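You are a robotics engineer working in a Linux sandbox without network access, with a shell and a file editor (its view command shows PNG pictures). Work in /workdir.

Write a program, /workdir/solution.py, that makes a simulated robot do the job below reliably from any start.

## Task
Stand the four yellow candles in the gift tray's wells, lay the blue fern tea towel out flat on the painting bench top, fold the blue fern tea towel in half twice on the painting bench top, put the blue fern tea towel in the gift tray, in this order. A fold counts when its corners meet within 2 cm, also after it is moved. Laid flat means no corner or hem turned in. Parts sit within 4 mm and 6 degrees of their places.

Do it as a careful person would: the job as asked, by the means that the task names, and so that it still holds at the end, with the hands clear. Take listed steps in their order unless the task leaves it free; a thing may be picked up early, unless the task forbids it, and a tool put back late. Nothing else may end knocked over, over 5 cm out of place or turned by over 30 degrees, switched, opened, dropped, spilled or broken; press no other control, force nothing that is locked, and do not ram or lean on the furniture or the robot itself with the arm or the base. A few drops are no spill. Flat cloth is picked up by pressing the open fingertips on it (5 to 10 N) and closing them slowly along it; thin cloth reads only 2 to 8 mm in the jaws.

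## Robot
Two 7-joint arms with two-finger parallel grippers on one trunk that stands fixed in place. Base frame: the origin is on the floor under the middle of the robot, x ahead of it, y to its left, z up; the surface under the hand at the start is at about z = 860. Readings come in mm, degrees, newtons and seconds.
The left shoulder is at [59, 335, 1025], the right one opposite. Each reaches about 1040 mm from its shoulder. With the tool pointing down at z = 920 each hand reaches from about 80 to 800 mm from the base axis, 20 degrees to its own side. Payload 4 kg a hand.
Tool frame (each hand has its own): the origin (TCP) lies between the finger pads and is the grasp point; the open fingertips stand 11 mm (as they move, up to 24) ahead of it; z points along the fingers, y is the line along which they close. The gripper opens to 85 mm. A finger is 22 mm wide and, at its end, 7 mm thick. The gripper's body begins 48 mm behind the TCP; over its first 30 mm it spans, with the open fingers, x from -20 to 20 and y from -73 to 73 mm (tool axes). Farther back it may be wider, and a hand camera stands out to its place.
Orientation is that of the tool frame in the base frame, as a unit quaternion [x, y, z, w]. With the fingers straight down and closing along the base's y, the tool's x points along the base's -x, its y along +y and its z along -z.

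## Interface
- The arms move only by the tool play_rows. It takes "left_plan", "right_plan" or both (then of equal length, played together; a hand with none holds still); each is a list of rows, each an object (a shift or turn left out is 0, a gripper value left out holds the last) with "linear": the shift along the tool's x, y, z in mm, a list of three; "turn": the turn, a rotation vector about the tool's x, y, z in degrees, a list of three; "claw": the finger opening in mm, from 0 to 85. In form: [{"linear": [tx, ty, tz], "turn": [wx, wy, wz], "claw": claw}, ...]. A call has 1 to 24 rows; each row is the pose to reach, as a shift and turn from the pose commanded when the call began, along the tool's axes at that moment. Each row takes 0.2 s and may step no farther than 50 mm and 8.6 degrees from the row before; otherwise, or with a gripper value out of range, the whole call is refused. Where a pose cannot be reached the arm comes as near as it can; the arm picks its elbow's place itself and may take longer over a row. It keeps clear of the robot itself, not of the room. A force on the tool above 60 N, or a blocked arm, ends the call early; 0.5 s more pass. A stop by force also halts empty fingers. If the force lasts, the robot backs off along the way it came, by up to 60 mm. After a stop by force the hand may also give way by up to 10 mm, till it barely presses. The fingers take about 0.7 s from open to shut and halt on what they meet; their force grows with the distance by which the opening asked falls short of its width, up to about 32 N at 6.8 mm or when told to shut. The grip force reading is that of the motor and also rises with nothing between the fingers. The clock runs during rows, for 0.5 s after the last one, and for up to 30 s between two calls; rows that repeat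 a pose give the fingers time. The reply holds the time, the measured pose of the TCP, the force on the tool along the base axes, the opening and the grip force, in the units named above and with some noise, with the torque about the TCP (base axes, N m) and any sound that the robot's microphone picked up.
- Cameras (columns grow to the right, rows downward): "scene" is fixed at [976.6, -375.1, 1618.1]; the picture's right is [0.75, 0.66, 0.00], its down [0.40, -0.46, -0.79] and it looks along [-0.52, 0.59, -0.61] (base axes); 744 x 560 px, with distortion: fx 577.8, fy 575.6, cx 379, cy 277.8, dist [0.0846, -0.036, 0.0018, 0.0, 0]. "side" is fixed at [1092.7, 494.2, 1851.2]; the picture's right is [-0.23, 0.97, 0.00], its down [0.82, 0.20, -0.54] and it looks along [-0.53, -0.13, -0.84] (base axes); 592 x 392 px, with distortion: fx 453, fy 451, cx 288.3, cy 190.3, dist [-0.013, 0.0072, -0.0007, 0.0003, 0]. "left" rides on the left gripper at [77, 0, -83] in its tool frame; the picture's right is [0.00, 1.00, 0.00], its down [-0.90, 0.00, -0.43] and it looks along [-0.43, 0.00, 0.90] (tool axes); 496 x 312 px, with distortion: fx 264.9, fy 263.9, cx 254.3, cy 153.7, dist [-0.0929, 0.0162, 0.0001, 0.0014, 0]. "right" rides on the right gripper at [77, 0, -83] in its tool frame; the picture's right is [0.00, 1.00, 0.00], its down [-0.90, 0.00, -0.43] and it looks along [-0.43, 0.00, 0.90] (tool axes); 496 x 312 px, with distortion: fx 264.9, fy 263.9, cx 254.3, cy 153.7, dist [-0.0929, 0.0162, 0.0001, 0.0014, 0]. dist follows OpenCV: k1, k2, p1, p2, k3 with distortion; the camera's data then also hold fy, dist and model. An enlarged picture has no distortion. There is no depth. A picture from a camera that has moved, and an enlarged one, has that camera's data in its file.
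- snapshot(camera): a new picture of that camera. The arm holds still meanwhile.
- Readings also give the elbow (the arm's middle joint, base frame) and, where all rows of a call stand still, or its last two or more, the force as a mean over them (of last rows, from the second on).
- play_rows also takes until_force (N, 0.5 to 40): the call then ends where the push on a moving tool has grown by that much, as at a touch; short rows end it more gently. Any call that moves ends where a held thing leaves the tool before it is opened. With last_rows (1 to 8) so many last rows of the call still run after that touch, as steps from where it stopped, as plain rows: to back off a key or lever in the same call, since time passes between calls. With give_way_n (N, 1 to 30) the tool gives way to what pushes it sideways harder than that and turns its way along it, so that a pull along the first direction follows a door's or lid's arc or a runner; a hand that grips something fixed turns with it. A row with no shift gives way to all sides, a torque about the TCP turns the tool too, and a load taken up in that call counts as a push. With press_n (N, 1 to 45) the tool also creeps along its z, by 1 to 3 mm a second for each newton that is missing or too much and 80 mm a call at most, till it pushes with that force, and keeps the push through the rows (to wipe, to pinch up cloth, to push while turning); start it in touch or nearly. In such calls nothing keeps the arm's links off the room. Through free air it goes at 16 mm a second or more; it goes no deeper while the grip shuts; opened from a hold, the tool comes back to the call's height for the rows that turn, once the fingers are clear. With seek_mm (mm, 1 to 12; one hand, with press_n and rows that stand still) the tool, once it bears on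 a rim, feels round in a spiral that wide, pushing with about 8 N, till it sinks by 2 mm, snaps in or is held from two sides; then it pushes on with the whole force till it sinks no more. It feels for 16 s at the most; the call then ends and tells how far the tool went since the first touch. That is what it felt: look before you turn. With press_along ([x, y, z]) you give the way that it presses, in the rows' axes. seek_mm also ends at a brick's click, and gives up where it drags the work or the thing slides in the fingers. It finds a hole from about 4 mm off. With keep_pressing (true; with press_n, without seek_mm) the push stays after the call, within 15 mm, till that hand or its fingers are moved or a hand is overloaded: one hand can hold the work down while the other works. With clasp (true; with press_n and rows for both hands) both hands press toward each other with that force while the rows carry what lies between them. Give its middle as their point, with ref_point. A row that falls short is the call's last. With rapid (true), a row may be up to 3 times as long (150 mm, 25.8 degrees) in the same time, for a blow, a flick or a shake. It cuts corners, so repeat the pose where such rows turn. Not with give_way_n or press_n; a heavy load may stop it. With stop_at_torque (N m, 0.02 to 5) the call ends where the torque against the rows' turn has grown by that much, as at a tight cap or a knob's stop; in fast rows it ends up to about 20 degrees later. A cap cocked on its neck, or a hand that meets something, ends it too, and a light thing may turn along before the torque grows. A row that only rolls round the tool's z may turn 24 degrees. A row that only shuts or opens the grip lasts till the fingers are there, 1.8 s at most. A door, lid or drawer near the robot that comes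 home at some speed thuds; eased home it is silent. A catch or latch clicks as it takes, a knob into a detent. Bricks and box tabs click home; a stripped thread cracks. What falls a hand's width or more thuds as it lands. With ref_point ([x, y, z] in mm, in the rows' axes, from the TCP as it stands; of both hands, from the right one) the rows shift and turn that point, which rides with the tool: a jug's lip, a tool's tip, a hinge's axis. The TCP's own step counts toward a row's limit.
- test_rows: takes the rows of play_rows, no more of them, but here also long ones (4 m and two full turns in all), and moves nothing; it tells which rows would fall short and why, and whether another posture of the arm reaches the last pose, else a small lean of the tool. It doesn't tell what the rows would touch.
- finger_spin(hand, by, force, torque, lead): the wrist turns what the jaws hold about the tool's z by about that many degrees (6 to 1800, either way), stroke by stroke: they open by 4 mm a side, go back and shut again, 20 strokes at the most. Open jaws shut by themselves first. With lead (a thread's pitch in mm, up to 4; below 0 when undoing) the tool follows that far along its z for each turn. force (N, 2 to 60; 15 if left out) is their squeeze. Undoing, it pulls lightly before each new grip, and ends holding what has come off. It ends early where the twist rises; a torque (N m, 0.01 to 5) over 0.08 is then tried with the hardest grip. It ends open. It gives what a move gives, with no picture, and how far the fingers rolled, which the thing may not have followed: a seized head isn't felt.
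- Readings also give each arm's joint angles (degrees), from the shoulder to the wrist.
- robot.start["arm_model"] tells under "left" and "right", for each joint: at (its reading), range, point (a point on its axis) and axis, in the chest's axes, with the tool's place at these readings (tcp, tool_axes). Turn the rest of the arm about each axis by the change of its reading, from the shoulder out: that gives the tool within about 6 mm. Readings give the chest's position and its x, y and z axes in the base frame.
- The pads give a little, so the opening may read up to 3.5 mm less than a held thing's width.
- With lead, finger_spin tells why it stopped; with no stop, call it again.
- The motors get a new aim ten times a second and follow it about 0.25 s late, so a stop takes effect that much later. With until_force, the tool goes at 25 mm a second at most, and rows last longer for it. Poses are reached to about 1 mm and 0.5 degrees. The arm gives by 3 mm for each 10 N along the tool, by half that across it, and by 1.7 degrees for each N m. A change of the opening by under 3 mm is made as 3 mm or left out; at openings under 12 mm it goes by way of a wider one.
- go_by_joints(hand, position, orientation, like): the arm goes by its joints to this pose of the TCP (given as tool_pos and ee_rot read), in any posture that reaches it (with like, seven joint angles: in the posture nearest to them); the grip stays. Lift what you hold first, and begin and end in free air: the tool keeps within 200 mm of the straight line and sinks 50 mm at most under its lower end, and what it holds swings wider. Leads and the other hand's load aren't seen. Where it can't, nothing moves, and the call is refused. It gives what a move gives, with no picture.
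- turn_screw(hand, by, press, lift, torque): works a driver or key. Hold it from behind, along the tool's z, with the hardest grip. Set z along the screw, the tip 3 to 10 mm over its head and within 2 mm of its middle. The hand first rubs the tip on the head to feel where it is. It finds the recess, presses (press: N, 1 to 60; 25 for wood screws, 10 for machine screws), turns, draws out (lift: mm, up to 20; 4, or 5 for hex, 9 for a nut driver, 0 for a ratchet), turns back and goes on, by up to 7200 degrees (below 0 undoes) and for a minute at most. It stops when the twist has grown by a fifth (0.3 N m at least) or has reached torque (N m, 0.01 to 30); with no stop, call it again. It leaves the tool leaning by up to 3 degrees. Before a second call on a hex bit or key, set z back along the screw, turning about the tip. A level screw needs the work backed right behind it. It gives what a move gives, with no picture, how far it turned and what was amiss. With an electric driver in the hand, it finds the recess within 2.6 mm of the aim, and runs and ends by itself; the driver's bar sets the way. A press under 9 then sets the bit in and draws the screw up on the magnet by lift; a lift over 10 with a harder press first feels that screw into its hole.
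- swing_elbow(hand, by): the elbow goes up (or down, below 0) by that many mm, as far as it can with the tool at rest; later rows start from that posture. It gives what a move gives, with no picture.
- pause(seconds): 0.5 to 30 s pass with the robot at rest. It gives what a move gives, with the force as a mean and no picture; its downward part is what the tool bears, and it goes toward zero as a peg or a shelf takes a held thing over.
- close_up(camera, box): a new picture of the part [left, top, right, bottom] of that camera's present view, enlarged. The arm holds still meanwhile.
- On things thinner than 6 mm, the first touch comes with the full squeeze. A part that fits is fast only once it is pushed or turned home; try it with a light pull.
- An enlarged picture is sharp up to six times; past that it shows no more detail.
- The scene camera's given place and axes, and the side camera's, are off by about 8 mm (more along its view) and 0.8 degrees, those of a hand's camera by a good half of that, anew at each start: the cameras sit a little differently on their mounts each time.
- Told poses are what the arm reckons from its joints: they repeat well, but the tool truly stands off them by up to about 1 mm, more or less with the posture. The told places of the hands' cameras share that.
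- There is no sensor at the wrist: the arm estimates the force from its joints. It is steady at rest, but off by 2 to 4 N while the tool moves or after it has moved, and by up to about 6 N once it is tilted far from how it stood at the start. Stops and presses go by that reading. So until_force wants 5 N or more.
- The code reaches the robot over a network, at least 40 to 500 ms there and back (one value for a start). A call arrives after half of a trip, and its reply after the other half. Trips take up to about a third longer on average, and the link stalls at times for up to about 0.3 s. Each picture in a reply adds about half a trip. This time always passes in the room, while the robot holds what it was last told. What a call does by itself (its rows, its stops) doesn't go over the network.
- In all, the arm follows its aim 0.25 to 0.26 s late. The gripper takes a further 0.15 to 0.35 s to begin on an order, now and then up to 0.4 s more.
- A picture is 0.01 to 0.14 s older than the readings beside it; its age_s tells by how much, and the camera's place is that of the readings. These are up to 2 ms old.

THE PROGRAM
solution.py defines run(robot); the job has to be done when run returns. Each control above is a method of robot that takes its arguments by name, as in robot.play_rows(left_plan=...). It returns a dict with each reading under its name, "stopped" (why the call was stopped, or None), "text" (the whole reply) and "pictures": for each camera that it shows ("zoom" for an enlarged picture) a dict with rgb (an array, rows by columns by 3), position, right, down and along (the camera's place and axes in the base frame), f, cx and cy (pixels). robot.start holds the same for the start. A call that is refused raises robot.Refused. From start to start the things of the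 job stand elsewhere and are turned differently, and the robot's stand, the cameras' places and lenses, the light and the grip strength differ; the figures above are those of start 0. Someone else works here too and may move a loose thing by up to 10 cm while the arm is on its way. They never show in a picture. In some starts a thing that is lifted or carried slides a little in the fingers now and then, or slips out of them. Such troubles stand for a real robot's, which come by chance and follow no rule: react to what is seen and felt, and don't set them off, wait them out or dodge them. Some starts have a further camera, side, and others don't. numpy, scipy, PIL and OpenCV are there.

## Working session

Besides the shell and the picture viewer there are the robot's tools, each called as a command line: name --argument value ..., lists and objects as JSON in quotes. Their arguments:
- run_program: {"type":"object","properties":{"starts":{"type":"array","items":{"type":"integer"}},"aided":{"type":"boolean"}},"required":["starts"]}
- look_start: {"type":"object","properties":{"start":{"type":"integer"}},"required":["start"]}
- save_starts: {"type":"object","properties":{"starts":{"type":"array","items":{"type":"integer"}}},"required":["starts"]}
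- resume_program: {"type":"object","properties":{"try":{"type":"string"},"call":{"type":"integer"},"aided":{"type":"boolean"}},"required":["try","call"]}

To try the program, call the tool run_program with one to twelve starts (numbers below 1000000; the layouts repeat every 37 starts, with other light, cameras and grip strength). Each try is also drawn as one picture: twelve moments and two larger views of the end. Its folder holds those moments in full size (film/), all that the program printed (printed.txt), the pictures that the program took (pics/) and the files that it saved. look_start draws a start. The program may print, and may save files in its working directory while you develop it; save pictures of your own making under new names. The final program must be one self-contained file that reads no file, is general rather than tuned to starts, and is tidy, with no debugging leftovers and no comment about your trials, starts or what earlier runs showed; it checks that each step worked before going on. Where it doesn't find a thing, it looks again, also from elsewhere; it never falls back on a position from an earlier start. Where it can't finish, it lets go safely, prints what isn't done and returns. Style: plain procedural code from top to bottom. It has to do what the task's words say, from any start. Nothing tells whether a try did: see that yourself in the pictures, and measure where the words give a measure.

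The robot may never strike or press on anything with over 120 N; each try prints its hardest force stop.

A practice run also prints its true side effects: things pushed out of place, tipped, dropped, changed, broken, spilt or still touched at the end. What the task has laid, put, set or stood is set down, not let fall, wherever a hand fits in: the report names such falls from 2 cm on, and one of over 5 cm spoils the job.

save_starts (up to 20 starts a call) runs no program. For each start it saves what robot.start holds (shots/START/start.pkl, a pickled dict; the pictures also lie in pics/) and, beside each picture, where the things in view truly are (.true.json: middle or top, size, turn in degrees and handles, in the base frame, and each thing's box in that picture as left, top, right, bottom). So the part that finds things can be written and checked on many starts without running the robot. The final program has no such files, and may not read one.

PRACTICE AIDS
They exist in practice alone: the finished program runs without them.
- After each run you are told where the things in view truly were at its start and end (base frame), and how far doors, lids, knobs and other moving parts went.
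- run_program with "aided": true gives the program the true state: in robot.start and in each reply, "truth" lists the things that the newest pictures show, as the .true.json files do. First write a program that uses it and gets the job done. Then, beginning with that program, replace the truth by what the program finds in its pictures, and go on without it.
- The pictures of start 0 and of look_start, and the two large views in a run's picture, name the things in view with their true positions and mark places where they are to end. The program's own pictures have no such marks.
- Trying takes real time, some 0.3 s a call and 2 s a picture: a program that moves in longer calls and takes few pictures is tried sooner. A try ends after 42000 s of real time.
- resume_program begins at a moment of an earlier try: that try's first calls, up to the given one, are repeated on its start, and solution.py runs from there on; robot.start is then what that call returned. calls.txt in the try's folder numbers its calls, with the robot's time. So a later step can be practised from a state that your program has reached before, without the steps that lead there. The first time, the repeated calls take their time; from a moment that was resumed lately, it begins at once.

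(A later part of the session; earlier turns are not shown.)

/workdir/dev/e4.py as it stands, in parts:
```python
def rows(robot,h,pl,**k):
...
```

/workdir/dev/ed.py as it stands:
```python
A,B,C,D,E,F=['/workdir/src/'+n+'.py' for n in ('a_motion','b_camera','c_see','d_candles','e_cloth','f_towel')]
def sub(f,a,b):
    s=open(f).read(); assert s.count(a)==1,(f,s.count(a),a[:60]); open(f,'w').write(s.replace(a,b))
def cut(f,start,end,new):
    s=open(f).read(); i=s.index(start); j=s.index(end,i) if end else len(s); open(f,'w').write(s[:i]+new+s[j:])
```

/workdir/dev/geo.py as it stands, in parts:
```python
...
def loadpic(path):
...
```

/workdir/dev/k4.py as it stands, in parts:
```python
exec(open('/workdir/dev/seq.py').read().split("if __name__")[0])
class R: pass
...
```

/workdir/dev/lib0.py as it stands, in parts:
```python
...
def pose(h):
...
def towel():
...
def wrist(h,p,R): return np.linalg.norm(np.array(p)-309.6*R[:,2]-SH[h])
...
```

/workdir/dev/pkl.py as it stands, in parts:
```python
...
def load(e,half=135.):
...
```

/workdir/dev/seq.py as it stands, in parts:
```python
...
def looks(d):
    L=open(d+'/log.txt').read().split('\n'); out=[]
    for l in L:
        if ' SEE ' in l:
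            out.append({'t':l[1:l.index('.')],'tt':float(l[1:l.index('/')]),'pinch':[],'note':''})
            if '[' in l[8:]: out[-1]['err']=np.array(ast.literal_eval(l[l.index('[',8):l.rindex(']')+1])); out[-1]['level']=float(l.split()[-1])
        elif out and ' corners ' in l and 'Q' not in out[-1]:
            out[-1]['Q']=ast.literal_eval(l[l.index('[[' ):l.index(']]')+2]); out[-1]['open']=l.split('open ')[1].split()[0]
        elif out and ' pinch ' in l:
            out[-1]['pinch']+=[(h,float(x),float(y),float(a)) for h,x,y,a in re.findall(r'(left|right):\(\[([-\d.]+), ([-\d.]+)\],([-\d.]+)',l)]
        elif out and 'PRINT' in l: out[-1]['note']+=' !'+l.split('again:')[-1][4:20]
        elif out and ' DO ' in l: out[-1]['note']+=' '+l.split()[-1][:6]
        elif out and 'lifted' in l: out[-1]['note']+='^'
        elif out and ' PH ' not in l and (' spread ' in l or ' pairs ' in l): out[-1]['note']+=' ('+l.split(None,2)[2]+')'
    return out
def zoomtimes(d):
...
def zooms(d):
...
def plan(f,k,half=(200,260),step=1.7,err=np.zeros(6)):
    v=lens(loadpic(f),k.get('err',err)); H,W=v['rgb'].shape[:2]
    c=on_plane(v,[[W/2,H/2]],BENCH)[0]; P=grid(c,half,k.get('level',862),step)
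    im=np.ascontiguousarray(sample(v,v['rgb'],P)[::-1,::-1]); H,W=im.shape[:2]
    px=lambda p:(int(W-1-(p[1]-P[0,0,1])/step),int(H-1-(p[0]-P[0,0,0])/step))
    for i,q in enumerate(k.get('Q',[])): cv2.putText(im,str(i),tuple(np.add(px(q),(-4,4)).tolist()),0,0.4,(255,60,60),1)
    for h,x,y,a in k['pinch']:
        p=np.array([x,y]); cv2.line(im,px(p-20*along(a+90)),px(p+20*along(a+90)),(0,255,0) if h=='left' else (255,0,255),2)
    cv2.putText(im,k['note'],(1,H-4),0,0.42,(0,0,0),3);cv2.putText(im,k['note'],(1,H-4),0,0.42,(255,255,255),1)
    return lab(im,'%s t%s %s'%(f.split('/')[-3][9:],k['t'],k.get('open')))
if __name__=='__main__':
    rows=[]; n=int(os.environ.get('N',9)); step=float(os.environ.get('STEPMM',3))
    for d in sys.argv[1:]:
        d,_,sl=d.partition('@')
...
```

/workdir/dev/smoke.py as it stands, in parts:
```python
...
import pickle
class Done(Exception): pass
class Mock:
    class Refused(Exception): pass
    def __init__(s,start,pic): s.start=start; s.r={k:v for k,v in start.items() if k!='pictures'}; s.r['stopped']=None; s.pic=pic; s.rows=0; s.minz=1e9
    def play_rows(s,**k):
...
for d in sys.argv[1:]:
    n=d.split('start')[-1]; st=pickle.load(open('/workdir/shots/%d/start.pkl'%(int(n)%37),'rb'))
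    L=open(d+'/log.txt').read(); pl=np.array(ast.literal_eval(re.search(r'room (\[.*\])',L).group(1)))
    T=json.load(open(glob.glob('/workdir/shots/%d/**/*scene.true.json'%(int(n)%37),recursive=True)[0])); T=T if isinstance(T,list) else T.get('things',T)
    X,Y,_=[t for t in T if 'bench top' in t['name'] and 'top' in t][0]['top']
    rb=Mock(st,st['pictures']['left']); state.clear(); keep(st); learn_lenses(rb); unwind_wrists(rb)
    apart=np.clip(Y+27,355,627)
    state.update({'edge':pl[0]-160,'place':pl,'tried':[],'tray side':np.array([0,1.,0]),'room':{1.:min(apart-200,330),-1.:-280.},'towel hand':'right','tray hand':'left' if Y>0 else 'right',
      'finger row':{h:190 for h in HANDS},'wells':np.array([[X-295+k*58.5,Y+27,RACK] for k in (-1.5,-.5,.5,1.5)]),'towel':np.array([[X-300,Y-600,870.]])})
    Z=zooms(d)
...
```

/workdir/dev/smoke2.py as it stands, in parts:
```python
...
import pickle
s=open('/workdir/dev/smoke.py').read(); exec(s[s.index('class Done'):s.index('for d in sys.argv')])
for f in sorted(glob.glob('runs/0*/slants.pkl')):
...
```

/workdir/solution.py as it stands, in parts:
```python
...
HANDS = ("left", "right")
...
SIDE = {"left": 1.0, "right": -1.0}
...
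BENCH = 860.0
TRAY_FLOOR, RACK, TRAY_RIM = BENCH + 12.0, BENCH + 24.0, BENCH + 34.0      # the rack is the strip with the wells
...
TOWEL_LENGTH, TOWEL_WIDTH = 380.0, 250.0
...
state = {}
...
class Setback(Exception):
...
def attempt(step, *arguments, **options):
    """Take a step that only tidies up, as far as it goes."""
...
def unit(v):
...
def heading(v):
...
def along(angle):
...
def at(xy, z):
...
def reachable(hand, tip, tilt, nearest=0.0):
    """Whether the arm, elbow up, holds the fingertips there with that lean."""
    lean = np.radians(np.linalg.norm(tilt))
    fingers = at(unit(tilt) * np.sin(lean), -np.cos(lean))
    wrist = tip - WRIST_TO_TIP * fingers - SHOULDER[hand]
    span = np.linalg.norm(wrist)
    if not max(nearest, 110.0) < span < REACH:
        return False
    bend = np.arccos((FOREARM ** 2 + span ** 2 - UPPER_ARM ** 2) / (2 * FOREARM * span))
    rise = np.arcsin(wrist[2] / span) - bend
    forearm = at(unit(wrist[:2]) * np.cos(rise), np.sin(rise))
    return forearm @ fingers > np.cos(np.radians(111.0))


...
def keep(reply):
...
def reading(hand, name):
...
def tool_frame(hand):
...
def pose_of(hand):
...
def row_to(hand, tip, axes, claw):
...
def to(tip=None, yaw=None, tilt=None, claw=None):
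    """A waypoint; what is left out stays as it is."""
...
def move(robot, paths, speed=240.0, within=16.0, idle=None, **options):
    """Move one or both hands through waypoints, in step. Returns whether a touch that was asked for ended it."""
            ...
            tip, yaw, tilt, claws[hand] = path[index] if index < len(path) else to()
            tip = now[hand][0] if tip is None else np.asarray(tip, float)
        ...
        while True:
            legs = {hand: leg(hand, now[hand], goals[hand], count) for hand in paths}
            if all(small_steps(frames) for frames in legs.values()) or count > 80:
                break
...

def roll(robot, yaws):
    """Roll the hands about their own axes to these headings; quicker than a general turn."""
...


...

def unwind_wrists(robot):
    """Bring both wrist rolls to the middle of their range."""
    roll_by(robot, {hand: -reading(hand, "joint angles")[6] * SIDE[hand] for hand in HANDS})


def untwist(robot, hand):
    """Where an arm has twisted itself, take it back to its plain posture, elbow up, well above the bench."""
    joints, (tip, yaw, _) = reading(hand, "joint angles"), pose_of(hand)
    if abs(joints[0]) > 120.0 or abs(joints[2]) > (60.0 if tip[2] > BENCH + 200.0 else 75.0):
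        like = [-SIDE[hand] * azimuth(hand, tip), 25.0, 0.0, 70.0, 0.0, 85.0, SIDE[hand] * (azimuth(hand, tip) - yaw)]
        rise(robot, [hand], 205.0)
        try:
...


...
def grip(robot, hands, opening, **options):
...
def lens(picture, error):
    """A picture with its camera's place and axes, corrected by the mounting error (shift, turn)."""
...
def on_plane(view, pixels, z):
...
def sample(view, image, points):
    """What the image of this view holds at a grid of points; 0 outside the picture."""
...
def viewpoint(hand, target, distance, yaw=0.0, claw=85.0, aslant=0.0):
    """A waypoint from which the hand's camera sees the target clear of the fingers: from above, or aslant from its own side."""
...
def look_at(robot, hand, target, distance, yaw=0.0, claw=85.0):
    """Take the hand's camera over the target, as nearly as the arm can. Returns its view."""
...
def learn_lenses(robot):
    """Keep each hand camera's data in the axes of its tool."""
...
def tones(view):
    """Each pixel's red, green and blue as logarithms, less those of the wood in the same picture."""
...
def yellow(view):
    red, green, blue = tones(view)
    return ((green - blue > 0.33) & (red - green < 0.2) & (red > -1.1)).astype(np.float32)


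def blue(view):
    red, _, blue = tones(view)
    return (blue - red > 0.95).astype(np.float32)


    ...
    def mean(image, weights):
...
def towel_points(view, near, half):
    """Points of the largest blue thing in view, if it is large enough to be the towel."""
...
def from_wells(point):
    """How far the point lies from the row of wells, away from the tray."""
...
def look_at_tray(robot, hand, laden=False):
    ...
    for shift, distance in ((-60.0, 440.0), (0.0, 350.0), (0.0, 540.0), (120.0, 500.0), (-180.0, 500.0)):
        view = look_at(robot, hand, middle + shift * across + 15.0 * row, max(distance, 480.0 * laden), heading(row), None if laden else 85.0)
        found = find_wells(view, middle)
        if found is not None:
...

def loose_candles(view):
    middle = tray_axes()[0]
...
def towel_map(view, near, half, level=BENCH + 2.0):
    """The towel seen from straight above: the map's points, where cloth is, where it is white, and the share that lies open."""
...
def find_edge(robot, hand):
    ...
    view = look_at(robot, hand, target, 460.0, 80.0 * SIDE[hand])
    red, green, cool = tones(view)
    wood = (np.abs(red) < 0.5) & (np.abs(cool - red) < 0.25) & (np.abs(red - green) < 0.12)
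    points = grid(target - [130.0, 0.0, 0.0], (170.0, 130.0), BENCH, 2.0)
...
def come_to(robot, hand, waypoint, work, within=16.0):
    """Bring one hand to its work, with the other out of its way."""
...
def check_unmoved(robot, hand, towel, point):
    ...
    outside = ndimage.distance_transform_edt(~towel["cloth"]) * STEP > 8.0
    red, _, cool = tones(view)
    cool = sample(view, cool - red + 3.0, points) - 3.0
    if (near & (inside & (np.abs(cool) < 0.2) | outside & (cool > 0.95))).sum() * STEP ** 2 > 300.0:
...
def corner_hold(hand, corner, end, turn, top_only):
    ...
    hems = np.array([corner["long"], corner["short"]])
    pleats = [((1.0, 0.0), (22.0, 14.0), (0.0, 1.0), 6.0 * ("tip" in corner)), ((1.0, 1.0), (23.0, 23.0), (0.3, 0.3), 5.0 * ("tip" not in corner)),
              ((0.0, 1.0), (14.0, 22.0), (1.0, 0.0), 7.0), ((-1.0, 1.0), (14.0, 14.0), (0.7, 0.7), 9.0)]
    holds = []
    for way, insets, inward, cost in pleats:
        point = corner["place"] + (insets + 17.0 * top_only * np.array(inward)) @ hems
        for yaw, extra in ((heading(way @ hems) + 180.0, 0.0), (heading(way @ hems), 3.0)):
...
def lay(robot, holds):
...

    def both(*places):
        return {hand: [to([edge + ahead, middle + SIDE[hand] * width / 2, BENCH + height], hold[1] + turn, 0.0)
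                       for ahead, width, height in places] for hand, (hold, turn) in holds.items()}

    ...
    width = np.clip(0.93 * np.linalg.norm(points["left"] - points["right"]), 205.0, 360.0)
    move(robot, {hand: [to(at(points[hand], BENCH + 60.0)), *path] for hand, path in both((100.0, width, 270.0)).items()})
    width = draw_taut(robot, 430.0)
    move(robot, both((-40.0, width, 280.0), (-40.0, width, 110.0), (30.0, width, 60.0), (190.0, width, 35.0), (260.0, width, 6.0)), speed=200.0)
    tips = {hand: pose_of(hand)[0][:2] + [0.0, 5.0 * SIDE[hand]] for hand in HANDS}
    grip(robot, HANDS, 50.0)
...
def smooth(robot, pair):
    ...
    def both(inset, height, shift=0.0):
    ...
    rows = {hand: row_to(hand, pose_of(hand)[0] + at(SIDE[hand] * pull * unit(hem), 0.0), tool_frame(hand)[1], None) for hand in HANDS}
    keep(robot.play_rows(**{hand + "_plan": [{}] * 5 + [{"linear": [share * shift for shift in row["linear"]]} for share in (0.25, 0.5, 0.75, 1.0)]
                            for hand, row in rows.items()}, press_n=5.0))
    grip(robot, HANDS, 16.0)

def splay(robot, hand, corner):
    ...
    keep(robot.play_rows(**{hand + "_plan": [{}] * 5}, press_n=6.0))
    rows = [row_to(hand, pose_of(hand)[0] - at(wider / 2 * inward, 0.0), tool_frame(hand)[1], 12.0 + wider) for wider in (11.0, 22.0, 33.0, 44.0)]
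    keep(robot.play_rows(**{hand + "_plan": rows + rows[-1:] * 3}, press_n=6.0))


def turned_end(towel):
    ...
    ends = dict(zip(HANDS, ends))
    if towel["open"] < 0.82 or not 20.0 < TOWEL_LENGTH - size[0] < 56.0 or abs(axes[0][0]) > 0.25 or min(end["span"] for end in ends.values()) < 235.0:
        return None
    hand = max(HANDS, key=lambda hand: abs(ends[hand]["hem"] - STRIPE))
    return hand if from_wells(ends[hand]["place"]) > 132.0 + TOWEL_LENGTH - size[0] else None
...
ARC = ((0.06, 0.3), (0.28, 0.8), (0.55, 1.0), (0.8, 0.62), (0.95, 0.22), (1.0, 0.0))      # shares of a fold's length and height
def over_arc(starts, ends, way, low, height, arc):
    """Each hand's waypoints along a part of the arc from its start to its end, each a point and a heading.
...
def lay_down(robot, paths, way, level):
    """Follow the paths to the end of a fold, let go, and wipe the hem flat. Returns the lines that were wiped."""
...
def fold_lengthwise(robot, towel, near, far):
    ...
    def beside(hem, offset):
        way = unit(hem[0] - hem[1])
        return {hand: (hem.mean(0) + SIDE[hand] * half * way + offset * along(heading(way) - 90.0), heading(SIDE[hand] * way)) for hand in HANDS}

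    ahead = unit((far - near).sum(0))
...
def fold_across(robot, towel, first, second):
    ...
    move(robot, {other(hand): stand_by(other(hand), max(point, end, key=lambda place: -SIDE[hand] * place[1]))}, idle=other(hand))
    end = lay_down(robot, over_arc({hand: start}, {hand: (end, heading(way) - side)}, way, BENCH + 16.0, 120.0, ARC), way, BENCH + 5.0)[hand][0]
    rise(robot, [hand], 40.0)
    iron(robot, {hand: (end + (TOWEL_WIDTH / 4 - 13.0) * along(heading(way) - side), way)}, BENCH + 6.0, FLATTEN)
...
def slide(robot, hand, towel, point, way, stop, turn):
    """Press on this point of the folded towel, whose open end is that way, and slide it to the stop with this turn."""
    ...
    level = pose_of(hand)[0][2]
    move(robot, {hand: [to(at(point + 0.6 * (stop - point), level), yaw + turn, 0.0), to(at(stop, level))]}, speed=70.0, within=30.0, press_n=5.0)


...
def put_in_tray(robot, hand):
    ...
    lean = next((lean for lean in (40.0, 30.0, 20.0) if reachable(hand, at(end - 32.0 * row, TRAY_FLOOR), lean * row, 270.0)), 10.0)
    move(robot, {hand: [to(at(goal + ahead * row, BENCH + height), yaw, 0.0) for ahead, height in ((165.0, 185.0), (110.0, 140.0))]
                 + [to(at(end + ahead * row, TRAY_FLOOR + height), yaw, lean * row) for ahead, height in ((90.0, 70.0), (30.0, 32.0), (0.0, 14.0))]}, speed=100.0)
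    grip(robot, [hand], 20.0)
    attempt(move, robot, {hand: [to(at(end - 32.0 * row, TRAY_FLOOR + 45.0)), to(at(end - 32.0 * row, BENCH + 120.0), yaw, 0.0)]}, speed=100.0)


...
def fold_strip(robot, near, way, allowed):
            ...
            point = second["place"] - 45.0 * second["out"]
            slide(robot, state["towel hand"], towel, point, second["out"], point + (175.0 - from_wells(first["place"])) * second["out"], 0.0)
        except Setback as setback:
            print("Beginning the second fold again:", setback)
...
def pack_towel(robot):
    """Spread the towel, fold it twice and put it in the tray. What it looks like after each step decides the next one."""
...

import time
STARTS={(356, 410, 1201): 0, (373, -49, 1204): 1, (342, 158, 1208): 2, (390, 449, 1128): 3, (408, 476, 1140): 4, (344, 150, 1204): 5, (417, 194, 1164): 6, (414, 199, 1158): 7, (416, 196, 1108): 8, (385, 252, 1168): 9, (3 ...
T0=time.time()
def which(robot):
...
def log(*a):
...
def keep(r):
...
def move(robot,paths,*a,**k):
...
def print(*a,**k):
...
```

```bash
cd /workdir; python3 - <<'EOF'
exec(open('/workdir/dev/ed.py').read())
cut(A,"def roll(robot","def unwind_wrists",'')
cut(A,"def unwind_wrists","def untwist",'''def unwind_wrists(robot):
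    """Bring both wrist rolls to the middle of their range."""
    turns = {hand: -reading(hand, "joint angles")[6] * SIDE[hand] for hand in HANDS}
    count = int(np.ceil(max(abs(turn) for turn in turns.values()) / 23.0))
    if count:
        keep(robot.play_rows(**{hand + "_plan": [{"turn": [0.0, 0.0, turn * k / count]} for k in range(1, count + 1)]
                                for hand, turn in turns.items()}))


''')
sub(A,'''    rise = np.arcsin(wrist[2] / span) - bend
    forearm = at(unit(wrist[:2]) * np.cos(rise), np.sin(rise))''','''    slope = np.arcsin(wrist[2] / span) - bend
    forearm = at(unit(wrist[:2]) * np.cos(slope), np.sin(slope))''')
sub(C,'''    red, green, blue = tones(view)
    return ((green - blue > 0.33)''','''    red, green, cool = tones(view)
    return ((green - cool > 0.33)''')
sub(C,'''    red, _, blue = tones(view)
    return (blue - red > 0.95)''','''    red, _, cool = tones(view)
    return (cool - red > 0.95)''')
sub(E,'''    red, _, blue = tones(view)
    cool, light = sample(view, blue - red, points)''','''    red, _, cool = tones(view)
    cool, light = sample(view, cool - red, points)''')
def doc(f,head,text):
    s=open(f).read(); i=s.index("def "+head+"("); j=s.index(":\n",i)+2
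    open(f,'w').write(s[:j]+'    """'+text+'"""\n'+s[j:])
doc(A,'azimuth',"The heading of the point from this hand's shoulder.")
doc(A,'keep',"Note a reply's readings as the newest.")
doc(A,'row_to',"The row of a plan that takes the hand from where it is to this pose.")
doc(A,'leg',"The tool's frames from one pose to another, in so many steps.")
doc(A,'small_steps',"Whether each step fits in one row of a plan.")
doc(B,'on_plane',"The points at this height that are seen at these pixels.")
doc(D,'loose_candles',"Rough places of the candles in view that are not in a well, the nearest to the wells first.")
doc(E,'largest',"The largest connected part of a mask.")
doc(F,'holding',"Those of the hands that have cloth between their fingers.")
sub(D,'''        view = look_at(robot, hand, middle + shift * across + 15.0 * row, max(distance, 480.0 * laden), heading(row), None if laden else 85.0)
''','''        target = middle + shift * across + 15.0 * row
        view = look_at(robot, hand, target, max(distance, 480.0 * laden), heading(row), None if laden else 85.0)
''')
sub(F,'''    pleats = [((1.0, 0.0), (22.0, 14.0), (0.0, 1.0), 6.0 * ("tip" in corner)), ((1.0, 1.0), (23.0, 23.0), (0.3, 0.3), 5.0 * ("tip" not in corner)),
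              ((0.0, 1.0), (14.0, 22.0), (1.0, 0.0), 7.0), ((-1.0, 1.0), (14.0, 14.0), (0.7, 0.7), 9.0)]
''','''    pleats = [((1.0, 0.0), (22.0, 14.0), (0.0, 1.0), 6.0 * ("tip" in corner)),
              ((1.0, 1.0), (23.0, 23.0), (0.3, 0.3), 5.0 * ("tip" not in corner)),
              ((0.0, 1.0), (14.0, 22.0), (1.0, 0.0), 7.0),
              ((-1.0, 1.0), (14.0, 14.0), (0.7, 0.7), 9.0)]
''')
sub(F,'''    move(robot, both((-40.0, width, 280.0), (-40.0, width, 110.0), (30.0, width, 60.0), (190.0, width, 35.0), (260.0, width, 6.0)), speed=200.0)
''','''    move(robot, both(width, (-40.0, 280.0), (-40.0, 110.0), (30.0, 60.0), (190.0, 35.0), (260.0, 6.0)), speed=200.0)
''')
sub(F,"    def both(*places):","    def both(width, *places):")
sub(F,"for ahead, width, height in places]","for ahead, height in places]")
sub(F,"both((100.0, width, 270.0))","both(width, (100.0, 270.0))")
sub(F,'''    keep(robot.play_rows(**{hand + "_plan": [{}] * 5 + [{"linear": [share * shift for shift in row["linear"]]} for share in (0.25, 0.5, 0.75, 1.0)]
                            for hand, row in rows.items()}, press_n=5.0))
''','''    pulls = {hand: [{"linear": [share * shift for shift in row["linear"]]} for share in (0.25, 0.5, 0.75, 1.0)]
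             for hand, row in rows.items()}
    keep(robot.play_rows(**{hand + "_plan": [{}] * 5 + pulls[hand] for hand in HANDS}, press_n=5.0))
''')
sub(F,'''    rows = [row_to(hand, pose_of(hand)[0] - at(wider / 2 * inward, 0.0), tool_frame(hand)[1], 12.0 + wider) for wider in (11.0, 22.0, 33.0, 44.0)]
''','''    rows = [row_to(hand, pose_of(hand)[0] - at(wider / 2 * inward, 0.0), tool_frame(hand)[1], 12.0 + wider)
            for wider in (11.0, 22.0, 33.0, 44.0)]
''')
sub(F,'''    if towel["open"] < 0.82 or not 20.0 < TOWEL_LENGTH - size[0] < 56.0 or abs(axes[0][0]) > 0.25 or min(end["span"] for end in ends.values()) < 235.0:
        return None
''','''    spread = towel["open"] >= 0.82 and abs(axes[0][0]) <= 0.25 and min(end["span"] for end in ends.values()) >= 235.0
    if not spread or not 20.0 < TOWEL_LENGTH - size[0] < 56.0:
        return None
''')
sub(F,'''        return {hand: (hem.mean(0) + SIDE[hand] * half * way + offset * along(heading(way) - 90.0), heading(SIDE[hand] * way)) for hand in HANDS}
''','''        middle = hem.mean(0) + offset * along(heading(way) - 90.0)
        return {hand: (middle + SIDE[hand] * half * way, heading(SIDE[hand] * way)) for hand in HANDS}
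''')
sub(F,'''    end = lay_down(robot, over_arc({hand: start}, {hand: (end, heading(way) - side)}, way, BENCH + 16.0, 120.0, ARC), way, BENCH + 5.0)[hand][0]
''','''    arc = over_arc({hand: start}, {hand: (end, heading(way) - side)}, way, BENCH + 16.0, 120.0, ARC)
    end = lay_down(robot, arc, way, BENCH + 5.0)[hand][0]
''')
sub(F,'''    move(robot, {hand: [to(at(point + 0.6 * (stop - point), level), yaw + turn, 0.0), to(at(stop, level))]}, speed=70.0, within=30.0, press_n=5.0)
''','''    path = [to(at(point + 0.6 * (stop - point), level), yaw + turn, 0.0), to(at(stop, level))]
    move(robot, {hand: path}, speed=70.0, within=30.0, press_n=5.0)
''')
sub(F,'''    move(robot, {hand: [to(at(goal + ahead * row, BENCH + height), yaw, 0.0) for ahead, height in ((165.0, 185.0), (110.0, 140.0))]
                 + [to(at(end + ahead * row, TRAY_FLOOR + height), yaw, lean * row) for ahead, height in ((90.0, 70.0), (30.0, 32.0), (0.0, 14.0))]}, speed=100.0)
    grip(robot, [hand], 20.0)
    attempt(move, robot, {hand: [to(at(end - 32.0 * row, TRAY_FLOOR + 45.0)), to(at(end - 32.0 * row, BENCH + 120.0), yaw, 0.0)]}, speed=100.0)
''','''    over_rim = [to(at(goal + ahead * row, BENCH + height), yaw, 0.0) for ahead, height in ((165.0, 185.0), (110.0, 140.0))]
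    down = [to(at(end + ahead * row, TRAY_FLOOR + height), yaw, lean * row) for ahead, height in ((90.0, 70.0), (30.0, 32.0), (0.0, 14.0))]
    move(robot, {hand: over_rim + down}, speed=100.0)
    grip(robot, [hand], 20.0)
    clear = end - 32.0 * row
    attempt(move, robot, {hand: [to(at(clear, TRAY_FLOOR + 45.0)), to(at(clear, BENCH + 120.0), yaw, 0.0)]}, speed=100.0)
''')
sub(F,'''            slide(robot, state["towel hand"], towel, point, second["out"], point + (175.0 - from_wells(first["place"])) * second["out"], 0.0)
''','''            stop = point + (175.0 - from_wells(first["place"])) * second["out"]
            slide(robot, state["towel hand"], towel, point, second["out"], stop, 0.0)
''')
EOF
cat > dev/smoke3.py <<'EOF'
# replays a logged run's towel looks through pack_towel with a perfect arm; prints a digest of all rows
exec(open('/workdir/dev/seq.py').read().split("if __name__")[0])
if os.environ.get('SRC'): exec(compile(open(os.environ['SRC']).read().split('\nimport time\n')[0],'old','exec'),globals())
import pickle,hashlib
s=open('/workdir/dev/smoke.py').read(); exec(s[s.index('class Done'):s.index('for d in sys.argv')])
_pr=Mock.play_rows
def pr(s,**k): s.h=hashlib.md5((getattr(s,'h','')+json.dumps(k).replace('-0.0','0.0')).encode()).hexdigest(); return _pr(s,**k)
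Mock.play_rows=pr
for d in sys.argv[1:]:
    n=int(d.split('start')[-1])%37; st=pickle.load(open('/workdir/shots/%d/start.pkl'%n,'rb'))
    L=open(d+'/log.txt').read(); pl=np.array(ast.literal_eval(re.search(r'room (\[.*\])',L).group(1)))
    T=json.load(open(glob.glob('/workdir/shots/%d/**/*scene.true.json'%n,recursive=True)[0])); T=T if isinstance(T,list) else T.get('things',T)
    X,Y,_=[t for t in T if 'bench top' in t['name'] and 'top' in t][0]['top']
    rb=Mock(st,st['pictures']['left']); state.clear(); keep(st); learn_lenses(rb); unwind_wrists(rb); apart=np.clip(Y+27,365,627)
    state.update({'edge':pl[0]-160,'place':pl,'tried':[],'tray side':np.array([0,1.,0]),'room':{1.:min(apart-200,330),-1.:-280.},'towel hand':'right','tray hand':'left' if Y>0 else 'right',
      'finger row':{h:190 for h in HANDS},'wells':np.array([[X-295+k*58.5,Y+27,RACK] for k in (-1.5,-.5,.5,1.5)]),'towel':np.array([[X-300,Y-600,870.]])})
    Z=zooms(d); ZT=[f for t,f in zoomtimes(d)]; last=[None]
    def look_at_towel(robot,hand,near,distance=470.,level=BENCH+2):
        if not Z: raise Done
        come_to(robot,hand,viewpoint(hand,at(near,level),distance),near,150.)
        f,k=last[0]=Z.pop(0); v=lens(loadpic(f),k['err']); H,W=v['rgb'].shape[:2]
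        seen=towel_points(v,on_plane(v,[[W/2,H/2]],level)[0],(330.,480.)); c,h=(seen.max(0)+seen.min(0))[:2]/2,(seen.max(0)-seen.min(0))[:2]/2
        return towel_map(v,c,h+40,k['level'])
    close_up=lambda *a:lens(loadpic(ZT[ZT.index(last[0][0])+1]),last[0][1]['err'])
    check_unmoved=lambda *a:None; tray_moved=lambda *a:False
    try: pack_towel(rb); print(d[-3:],'end',len(Z),rb.rows,rb.h[:8])
    except Done: print(d[-3:],'ran out',rb.rows,rb.h[:8])
    except GiveUp as e: print(d[-3:],e)
EOF
(SRC=runs/073_start222/solution.py python3 dev/smoke3.py runs/073_start{222,225,248,232} > /tmp/old.txt 2>&1 &) ; python3 dev/smoke3.py runs/073_start{222,225,248,232}; sleep 20; cat /tmp/old.txt
```

```text
222 end 0 1278 960708fb
225 ran out 3962 7d179852
248 end 0 1323 3fad87ca
232 end 0 1299 96519fbf
222 end 0 1278 960708fb
225 ran out 3962 7d179852
248 end 0 1323 3fad87ca
232 end 0 1299 96519fbf
```

```bash
cd /workdir; cat src/[a-y]*.py > solution.py; python3 -c "import solution; print('ok')"; wc solution.py; ls src; ls runs | tail -15; df -h /workdir | tail -1
```

```text
ok
 1728 11630 89998 solution.py
a_motion.py
b_camera.py
c_see.py
d_candles.py
e_cloth.py
f_towel.py
070_start156
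071_start179
072_start167
073_start222
073_start223
073_start225
073_start226
073_start227
073_start229
073_start231
073_start232
073_start234
073_start236
073_start248
073_start255
/dev/vda        252G  2.3G   79G   3% /
```

```bash
cd /workdir; sed -n 1,420p solution.py
```

```text
"""Stand four candles in the gift tray's wells; spread the tea towel, fold it twice and put it in the tray.

All is found with the hand cameras. Lengths are in mm and angles in degrees, in the base frame.
"""
from itertools import combinations

import cv2
import numpy as np
from scipy import ndimage
from scipy.optimize import least_squares
from scipy.spatial.transform import Rotation

HANDS = ("left", "right")
SHOULDER = {"left": np.array([60.0, 330.0, 1025.0]), "right": np.array([60.0, -330.0, 1025.0])}
SIDE = {"left": 1.0, "right": -1.0}
UPPER_ARM, FOREARM, WRIST_TO_TIP = 420.8, 314.4, 333.5
TIP = 24.0          # the shut fingertips stand this far ahead of the TCP
REACH = 716.0       # shoulder to wrist, with a margin
EYE = np.array([77.0, 0.0, -83.0])      # the hand camera, in the axes of its tool
FINGER_DEPTH = 119.9     # from the hand camera to the open fingertips' inner corners, along its view
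SLACK = np.array([18.0, 18.0, 6.0, 2.5, 2.5, 2.5])      # of a hand camera on its mount, in mm and degrees
UP = np.array([0.0, 0.0, 1.0])

BENCH = 860.0
TRAY_FLOOR, RACK, TRAY_RIM = BENCH + 12.0, BENCH + 24.0, BENCH + 34.0      # the rack is the strip with the wells
WELL_RADIUS, WELL_PITCH = 19.0, 58.5
CANDLE_RADIUS, CANDLE_LENGTH = 17.5, 60.0

TOWEL_LENGTH, TOWEL_WIDTH = 380.0, 250.0
STRIPE = 20.5       # from a short hem to the middle of its white stripe
STRIPES_APART = 332.0
PLEAT = 32.0        # from the fingertips to the hem that they hold
GATHER = 12.0       # a pinch draws the rest of the cloth this far toward the hem
OVERHANG = 30.0     # of the folded towel over the bench's edge, where it is taken by its faces
INSET = 13.0        # from that edge to the fingers that slide it there
SCOOP = np.array([50.0, 0.0])       # the fingers' lean for that
PATIENCE = 4200.0       # seconds, after which the towel is not spread anew
STEP = 1.25         # of the towel's map

state = {}


class GiveUp(Exception):
    """The job cannot be carried on."""


class Setback(Exception):
    """A step went wrong and has to be begun again."""


def attempt(step, *arguments, **options):
    """Take a step that only tidies up, as far as it goes."""
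    try:
        step(*arguments, **options)
    except Setback as setback:
        print("Cut short:", setback)


# ---------------------------------------------------------------- poses and motion
# A pose is (tip, yaw, tilt): the point between the shut fingertips, the heading of the
# hand's camera side, and the lean of the fingers from straight down as an (x, y) vector.

def unit(v):
    v = np.asarray(v, float)
    return v / max(np.linalg.norm(v), 1e-9)


def heading(v):
    return float(np.degrees(np.arctan2(v[1], v[0])))


def along(angle):
    return np.array([np.cos(np.radians(angle)), np.sin(np.radians(angle))])


def wrap(angle):
    return (angle + 180.0) % 360.0 - 180.0


def at(xy, z):
    return np.array([xy[0], xy[1], z], float)


def azimuth(hand, point):
    """The heading of the point from this hand's shoulder."""
    return heading(np.asarray(point[:2]) - SHOULDER[hand][:2])


def swing(tilt):
    return Rotation.from_rotvec(np.radians([tilt[1], -tilt[0], 0.0])).as_matrix()


def tool_axes(yaw, tilt):
    c, s = along(yaw)
    return swing(tilt) @ np.array([[c, s, 0.0], [s, -c, 0.0], [0.0, 0.0, -1.0]])


def reachable(hand, tip, tilt, nearest=0.0):
    """Whether the arm, elbow up, holds the fingertips there with that lean."""
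    lean = np.radians(np.linalg.norm(tilt))
    fingers = at(unit(tilt) * np.sin(lean), -np.cos(lean))
    wrist = tip - WRIST_TO_TIP * fingers - SHOULDER[hand]
    span = np.linalg.norm(wrist)
    if not max(nearest, 110.0) < span < REACH:
        return False
    bend = np.arccos((FOREARM ** 2 + span ** 2 - UPPER_ARM ** 2) / (2 * FOREARM * span))
    slope = np.arcsin(wrist[2] / span) - bend
    forearm = at(unit(wrist[:2]) * np.cos(slope), np.sin(slope))
    return forearm @ fingers > np.cos(np.radians(111.0))


def within_reach(hand, tip, tilt):
    """The lean, increased away from the shoulder as far as the reach needs it."""
    away = along(azimuth(hand, tip))
    for extra in np.arange(0.0, 90.0, 0.5):
        if reachable(hand, tip, tilt + extra * away):
            return tilt + extra * away
    return tilt


def keep(reply):
    """Note a reply's readings as the newest."""
    if "left_tool_pos" in reply:
        state["reading"] = reply
    return reply


def reading(hand, name):
    return np.array(state["reading"][hand + "_" + name], float)


def tool_frame(hand):
    return reading(hand, "tool_pos"), Rotation.from_quat(reading(hand, "ee_rot")).as_matrix()


def pose_of(hand):
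    tcp, axes = tool_frame(hand)
    tip = tcp + TIP * axes[:, 2]
    tilt = unit(axes[:2, 2]) * np.degrees(np.arccos(np.clip(-axes[2, 2], -1.0, 1.0)))
    yaw = heading((swing(tilt).T @ axes)[:2, 0])
    return tip, near_yaw(hand, tip, yaw), tilt


def near_yaw(hand, tip, yaw):
    """The same heading, counted so that the wrist never rolls through its limit."""
    return azimuth(hand, tip) + wrap(yaw - azimuth(hand, tip))


def row_to(hand, tip, axes, claw):
    """The row of a plan that takes the hand from where it is to this pose."""
    tcp, now = tool_frame(hand)
    row = {"linear": (now.T @ (tip - TIP * axes[:, 2] - tcp)).round(2).tolist(),
           "turn": np.degrees(Rotation.from_matrix(now.T @ axes).as_rotvec()).round(2).tolist()}
    if claw is not None:
        row["claw"] = float(np.clip(claw, 0.0, 85.0))
    return row


def to(tip=None, yaw=None, tilt=None, claw=None):
    """A waypoint; what is left out stays as it is."""
    return tip, yaw, tilt, claw


def move(robot, paths, speed=240.0, within=16.0, idle=None, **options):
    """Move one or both hands through waypoints, in step. Returns whether a touch that was asked for ended it."""
    paths = {hand: path if isinstance(path, list) else [path] for hand, path in paths.items()}
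    now = {hand: pose_of(hand) for hand in paths}
    steps = {hand: [] for hand in paths}
    for index in range(max(len(path) for path in paths.values())):
        goals, claws = {}, {}
        for hand, path in paths.items():
            tip, yaw, tilt, claws[hand] = path[index] if index < len(path) else to()
            tip = now[hand][0] if tip is None else np.asarray(tip, float)
            yaw = now[hand][1] if yaw is None else near_yaw(hand, tip, yaw)
            tilt = now[hand][2] if tilt is None else np.zeros(2) + tilt
            goals[hand] = tip, yaw, within_reach(hand, tip, tilt)
        count = max(1, *(int(np.ceil(np.linalg.norm(goals[h][0] - now[h][0]) / (0.2 * speed))) for h in paths))
        while True:
            legs = {hand: leg(hand, now[hand], goals[hand], count) for hand in paths}
            if all(small_steps(frames) for frames in legs.values()) or count > 80:
                break
            count += 1
        for hand in paths:
            steps[hand] += [(tip, axes, claws[hand]) for tip, axes in legs[hand][1:]]
        now = goals
    total = len(steps[next(iter(paths))])
    size = int(np.ceil(total / np.ceil(total / 24)))
    for first in range(0, total, size):
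        plans = {hand + "_plan": [row_to(hand, *step) for step in steps[hand][first:first + size]] for hand in paths}
        try:
            stopped = keep(robot.play_rows(**plans, **options))["stopped"]
        except robot.Refused as refusal:
            stopped = str(refusal)
        if stopped and "as was asked" in stopped:
            return True
        if stopped:
            raise Setback(stopped)
        for hand in paths:
            if np.linalg.norm(pose_of(hand)[0] - steps[hand][:first + size][-1][0]) > (within if hand != idle else 90.0):
                raise Setback("the %s hand fell short" % hand)
    return False


def leg(hand, start, goal, count):
    """The tool's frames from one pose to another, in so many steps."""
    frames = [(start[0], tool_axes(start[1], start[2]))]
    for k in range(1, count + 1):
        tip, yaw, tilt = (a + (b - a) * k / count for a, b in zip(start, goal))
        frames.append((tip, tool_axes(yaw, within_reach(hand, tip, tilt))))
    return frames


def small_steps(frames):
    """Whether each step fits in one row of a plan."""
    for (tip_a, a), (tip_b, b) in zip(frames, frames[1:]):
        turn = np.degrees(np.arccos(np.clip((np.trace(a.T @ b) - 1) / 2, -1.0, 1.0)))
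        if turn > 7.7 or np.linalg.norm(tip_b - TIP * b[:, 2] - tip_a + TIP * a[:, 2]) > 46.0:
            return False
    return True


def unwind_wrists(robot):
    """Bring both wrist rolls to the middle of their range."""
    turns = {hand: -reading(hand, "joint angles")[6] * SIDE[hand] for hand in HANDS}
    count = int(np.ceil(max(abs(turn) for turn in turns.values()) / 23.0))
    if count:
        keep(robot.play_rows(**{hand + "_plan": [{"turn": [0.0, 0.0, turn * k / count]} for k in range(1, count + 1)]
                                for hand, turn in turns.items()}))


def untwist(robot, hand):
    """Where an arm has twisted itself, take it back to its plain posture, elbow up, well above the bench."""
    joints, (tip, yaw, _) = reading(hand, "joint angles"), pose_of(hand)
    if abs(joints[0]) > 120.0 or abs(joints[2]) > (60.0 if tip[2] > BENCH + 200.0 else 75.0):
        like = [-SIDE[hand] * azimuth(hand, tip), 25.0, 0.0, 70.0, 0.0, 85.0, SIDE[hand] * (azimuth(hand, tip) - yaw)]
        rise(robot, [hand], 205.0)
        try:
            keep(robot.go_by_joints(hand=hand, position=reading(hand, "tool_pos").tolist(),
                                    orientation=reading(hand, "ee_rot").tolist(), like=like))
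        except robot.Refused:
            pass
        if tip[2] < BENCH + 200.0:
            move(robot, {hand: to(tip)})


def rise(robot, hands, height):
    """Take the hands straight up to this height over the bench, where they are lower."""
    paths = {hand: to(at(pose_of(hand)[0], BENCH + height)) for hand in hands if pose_of(hand)[0][2] < BENCH + height - 5.0}
    if paths:
        move(robot, paths, within=40.0)


def parked(hand):
    return to([330.0, 680.0 * SIDE[hand], BENCH + 320.0], 40.0 * SIDE[hand], 0.0, 85.0)


def other(hand):
    return HANDS[1 - HANDS.index(hand)]


def grip(robot, hands, opening, **options):
    rows = [{"claw": float(opening)}]
    keep(robot.play_rows(**{hand + "_plan": rows for hand in hands}, **options))


def touch_down(robot, hand, lowest):
    """Lower the hand gently till it, or what it holds, bears on something. Returns the fingertips' height."""
    move(robot, {hand: to(at(pose_of(hand)[0], lowest))}, speed=13.0, until_force=6.5)
    return pose_of(hand)[0][2]


# ---------------------------------------------------------------- the hand cameras

def lens(picture, error):
    """A picture with its camera's place and axes, corrected by the mounting error (shift, turn)."""
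    axes = np.array([picture["right"], picture["down"], picture["along"]], float).T
    return {"rgb": picture["rgb"],
            "origin": np.array(picture["position"], float) + axes @ error[:3],
            "axes": axes @ Rotation.from_rotvec(np.radians(error[3:6])).as_matrix(),
            "matrix": np.array([[picture["f"], 0.0, picture["cx"]],
                                [0.0, picture.get("fy", picture["f"]), picture["cy"]], [0.0, 0.0, 1.0]]),
            "dist": np.array(picture.get("dist", [0.0] * 5), float)}


def project(view, points):
    """The pixels (column, row) at which these points are seen."""
    local = (np.asarray(points, float) - view["origin"]) @ view["axes"]
    depth = np.maximum(local[..., 2], 1e-3)
    x, y = local[..., 0] / depth, local[..., 1] / depth
    k1, k2, p1, p2 = view["dist"][:4]
    r2 = np.minimum(x * x + y * y, 2.5)
    gain = 1.0 + k1 * r2 + k2 * r2 * r2
    bent = np.stack([x * gain + 2 * p1 * x * y + p2 * (r2 + 2 * x * x),
                     y * gain + p1 * (r2 + 2 * y * y) + 2 * p2 * x * y], -1)
    return bent * np.diag(view["matrix"])[:2] + view["matrix"][:2, 2]


def rays(view, pixels):
    flat = cv2.undistortPoints(np.asarray(pixels, float).reshape(-1, 1, 2), view["matrix"], view["dist"])[:, 0]
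    directions = np.column_stack([flat, np.ones(len(flat))]) @ view["axes"].T
    return directions / np.linalg.norm(directions, axis=1, keepdims=True)


def on_plane(view, pixels, z):
    """The points at this height that are seen at these pixels."""
    directions = rays(view, pixels)
    return view["origin"] + directions * ((z - view["origin"][2]) / directions[:, 2:])


def grid(centre, half, z, step):
    """Points on a level plane; the first index runs along x and the second along y."""
    half = np.zeros(2) + half
    x, y = (centre[k] + np.arange(-half[k], half[k] + step / 2, step) for k in (0, 1))
    return np.stack(np.broadcast_arrays(x[:, None], y[None, :], float(z)), -1)


def sample(view, image, points):
    """What the image of this view holds at a grid of points; 0 outside the picture."""
    pixels = np.clip(project(view, points), -9.0, 9999.0).astype(np.float32)
    return cv2.remap(image, pixels[..., 0], pixels[..., 1], cv2.INTER_LINEAR)


def viewpoint(hand, target, distance, yaw=0.0, claw=85.0, aslant=0.0):
    """A waypoint from which the hand's camera sees the target clear of the fingers: from above, or aslant from its own side."""
    for extra in np.arange(0.0, 60.0, 3.0):
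        slant = extra * along(azimuth(hand, target)) - aslant * along(yaw)
        tilt = 17.0 * along(yaw) + slant
        tip = target + distance * swing(slant) @ UP + tool_axes(yaw, tilt) @ (TIP * UP - EYE)
        if reachable(hand, tip, tilt):
            break
    return to(tip, yaw, tilt, claw)


def take_picture(robot, hand):
    picture = keep(robot.snapshot(camera=hand))["pictures"][hand]
    state["lightest"][hand] = np.maximum(state["lightest"][hand], picture["rgb"].max(2))
    return picture


def snapshot(robot, hand):
    return lens(take_picture(robot, hand), state["error"][hand])


def look_at(robot, hand, target, distance, yaw=0.0, claw=85.0):
    """Take the hand's camera over the target, as nearly as the arm can. Returns its view."""
    rise(robot, [hand], 110.0)
    move(robot, {hand: viewpoint(hand, target, distance, yaw, claw)}, within=150.0)
    untwist(robot, hand)
    return snapshot(robot, hand)


def close_up(robot, hand, target, half):
    """An enlarged picture of the square round the target."""
    tcp, axes = tool_frame(hand)
    view = dict(state["lens"][hand], origin=tcp + axes @ EYE, axes=axes @ state["lens"][hand]["axes"])
    rows, columns = view["rgb"].shape[:2]
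    pixels = project(view, grid(target, half, target[2], 2 * np.min(half) / 4)).reshape(-1, 2)
    low, high = pixels.min(0), pixels.max(0)
    size = np.array([columns, rows]) * np.clip(np.max((high - low) / [columns, rows]), 1 / 6, 0.95)
    low = np.clip((low + high - size) / 2, 0.0, [columns, rows] - size)
    reply = keep(robot.close_up(camera=hand, box=np.concatenate([low, low + size]).astype(int).tolist()))
    return lens(reply["pictures"]["zoom"], state["error"][hand])


def learn_lenses(robot):
    """Keep each hand camera's data in the axes of its tool."""
    state["error"] = {hand: np.zeros(6) for hand in HANDS}
    state["lens"], state["lightest"], state["finger row"] = {}, {}, {}
    for hand in HANDS:
        view = lens(robot.start["pictures"][hand], state["error"][hand])
        state["lens"][hand] = dict(view, axes=tool_frame(hand)[1].T @ view["axes"])
        state["lightest"][hand] = view["rgb"].max(2)


def matches(first, second, points):
    """Pixels of the same small marks in two views, found on the plane of these points."""
    images, seen = [], np.ones(points.shape[:2], np.uint8)
    for view in (first, second):
        grey = np.log(view["rgb"][..., 0].astype(np.float32) + 30.0)
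        free = np.ones(grey.shape, np.uint8)
        free[int(0.6 * len(free)):] = 0
        seen &= sample(view, free, points)
        detail = sample(view, grey, points)
        detail = cv2.GaussianBlur(detail, (0, 0), 1.2) - cv2.GaussianBlur(detail, (0, 0), 8.0)
        images.append((128.0 + 120.0 * np.tanh(3.0 * detail)).astype(np.uint8))
    distinct = cv2.cornerMinEigenVal(images[0], 9) > 2e-4
    marks = cv2.goodFeaturesToTrack(images[0], 200, 0.001, 9, mask=cv2.erode(seen, np.ones((21, 21))) & distinct, blockSize=9)
    pairs = []
    if marks is not None:
        there = cv2.calcOpticalFlowPyrLK(*images, marks, None, winSize=(17, 17), maxLevel=2)[0]
        back = cv2.calcOpticalFlowPyrLK(*images[::-1], there, None, winSize=(17, 17), maxLevel=2)[0]
        for a, b, c in zip(marks[:, 0], there[:, 0], back[:, 0]):
            if np.linalg.norm(c - a) < 0.3 and np.linalg.norm(b - a) < 30.0:
                patches = [cv2.getRectSubPix(image, (17, 17), p.tolist()) for image, p in zip(images, (a, b))]
                if cv2.matchTemplate(*patches, cv2.TM_CCOEFF_NORMED)[0, 0] > 0.85:
                    pairs.append([[a[1], a[0], 0.0], [b[1], b[0], 0.0]])
    places = points[0, 0] + np.reshape(pairs, (-1, 2, 3)) * (points[1, 0, 0] - points[0, 0, 0])
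    return project(first, places[:, 0]), project(second, places[:, 1])


def fingers_in(view, lightest):
    """How far forward of its told place the camera sits, and the row from which the fingers hide the view.

    The open fingers are what has stayed dark in all of this camera's pictures."""
    rows, columns = lightest.shape
    corner = np.array([columns // 7, rows * 5 // 9])
    light = cv2.resize(lightest[corner[1]:rows * 5 // 6, corner[0]:-corner[0]].astype(np.float32), None, fx=4, fy=4)
    dark = cv2.morphologyEx((light < np.percentile(light, [4, 70]) @ [0.6, 0.4]).astype(np.uint8), cv2.MORPH_OPEN, disc(8.0))
    blobs = ndimage.label(dark)[0]
    fingers = [corner + np.argwhere(blobs == np.bincount(side[side > 0], minlength=1).argmax())[:, ::-1] / 4.0
               for side in np.array_split(blobs[-1], 2)]
    tips = rays(view, [fingers[0][fingers[0][:, 0].argmax()], fingers[1][fingers[1][:, 0].argmin()]]) @ view["axes"]
    forward = FINGER_DEPTH - 85.0 / max(np.diff(tips[:, 0] / tips[:, 2])[0], 0.1)
    return forward * (abs(forward) < 14.0), max(min(finger[:, 1].min() for finger in fingers), 0.6 * rows)


def mounting_error(pictures, expected, level, pair_up):
    """The error of a hand camera's mounting that brings the marks of all pictures together on a level plane."""
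    error = expected
    for scale in (6.0, 0.7):
```

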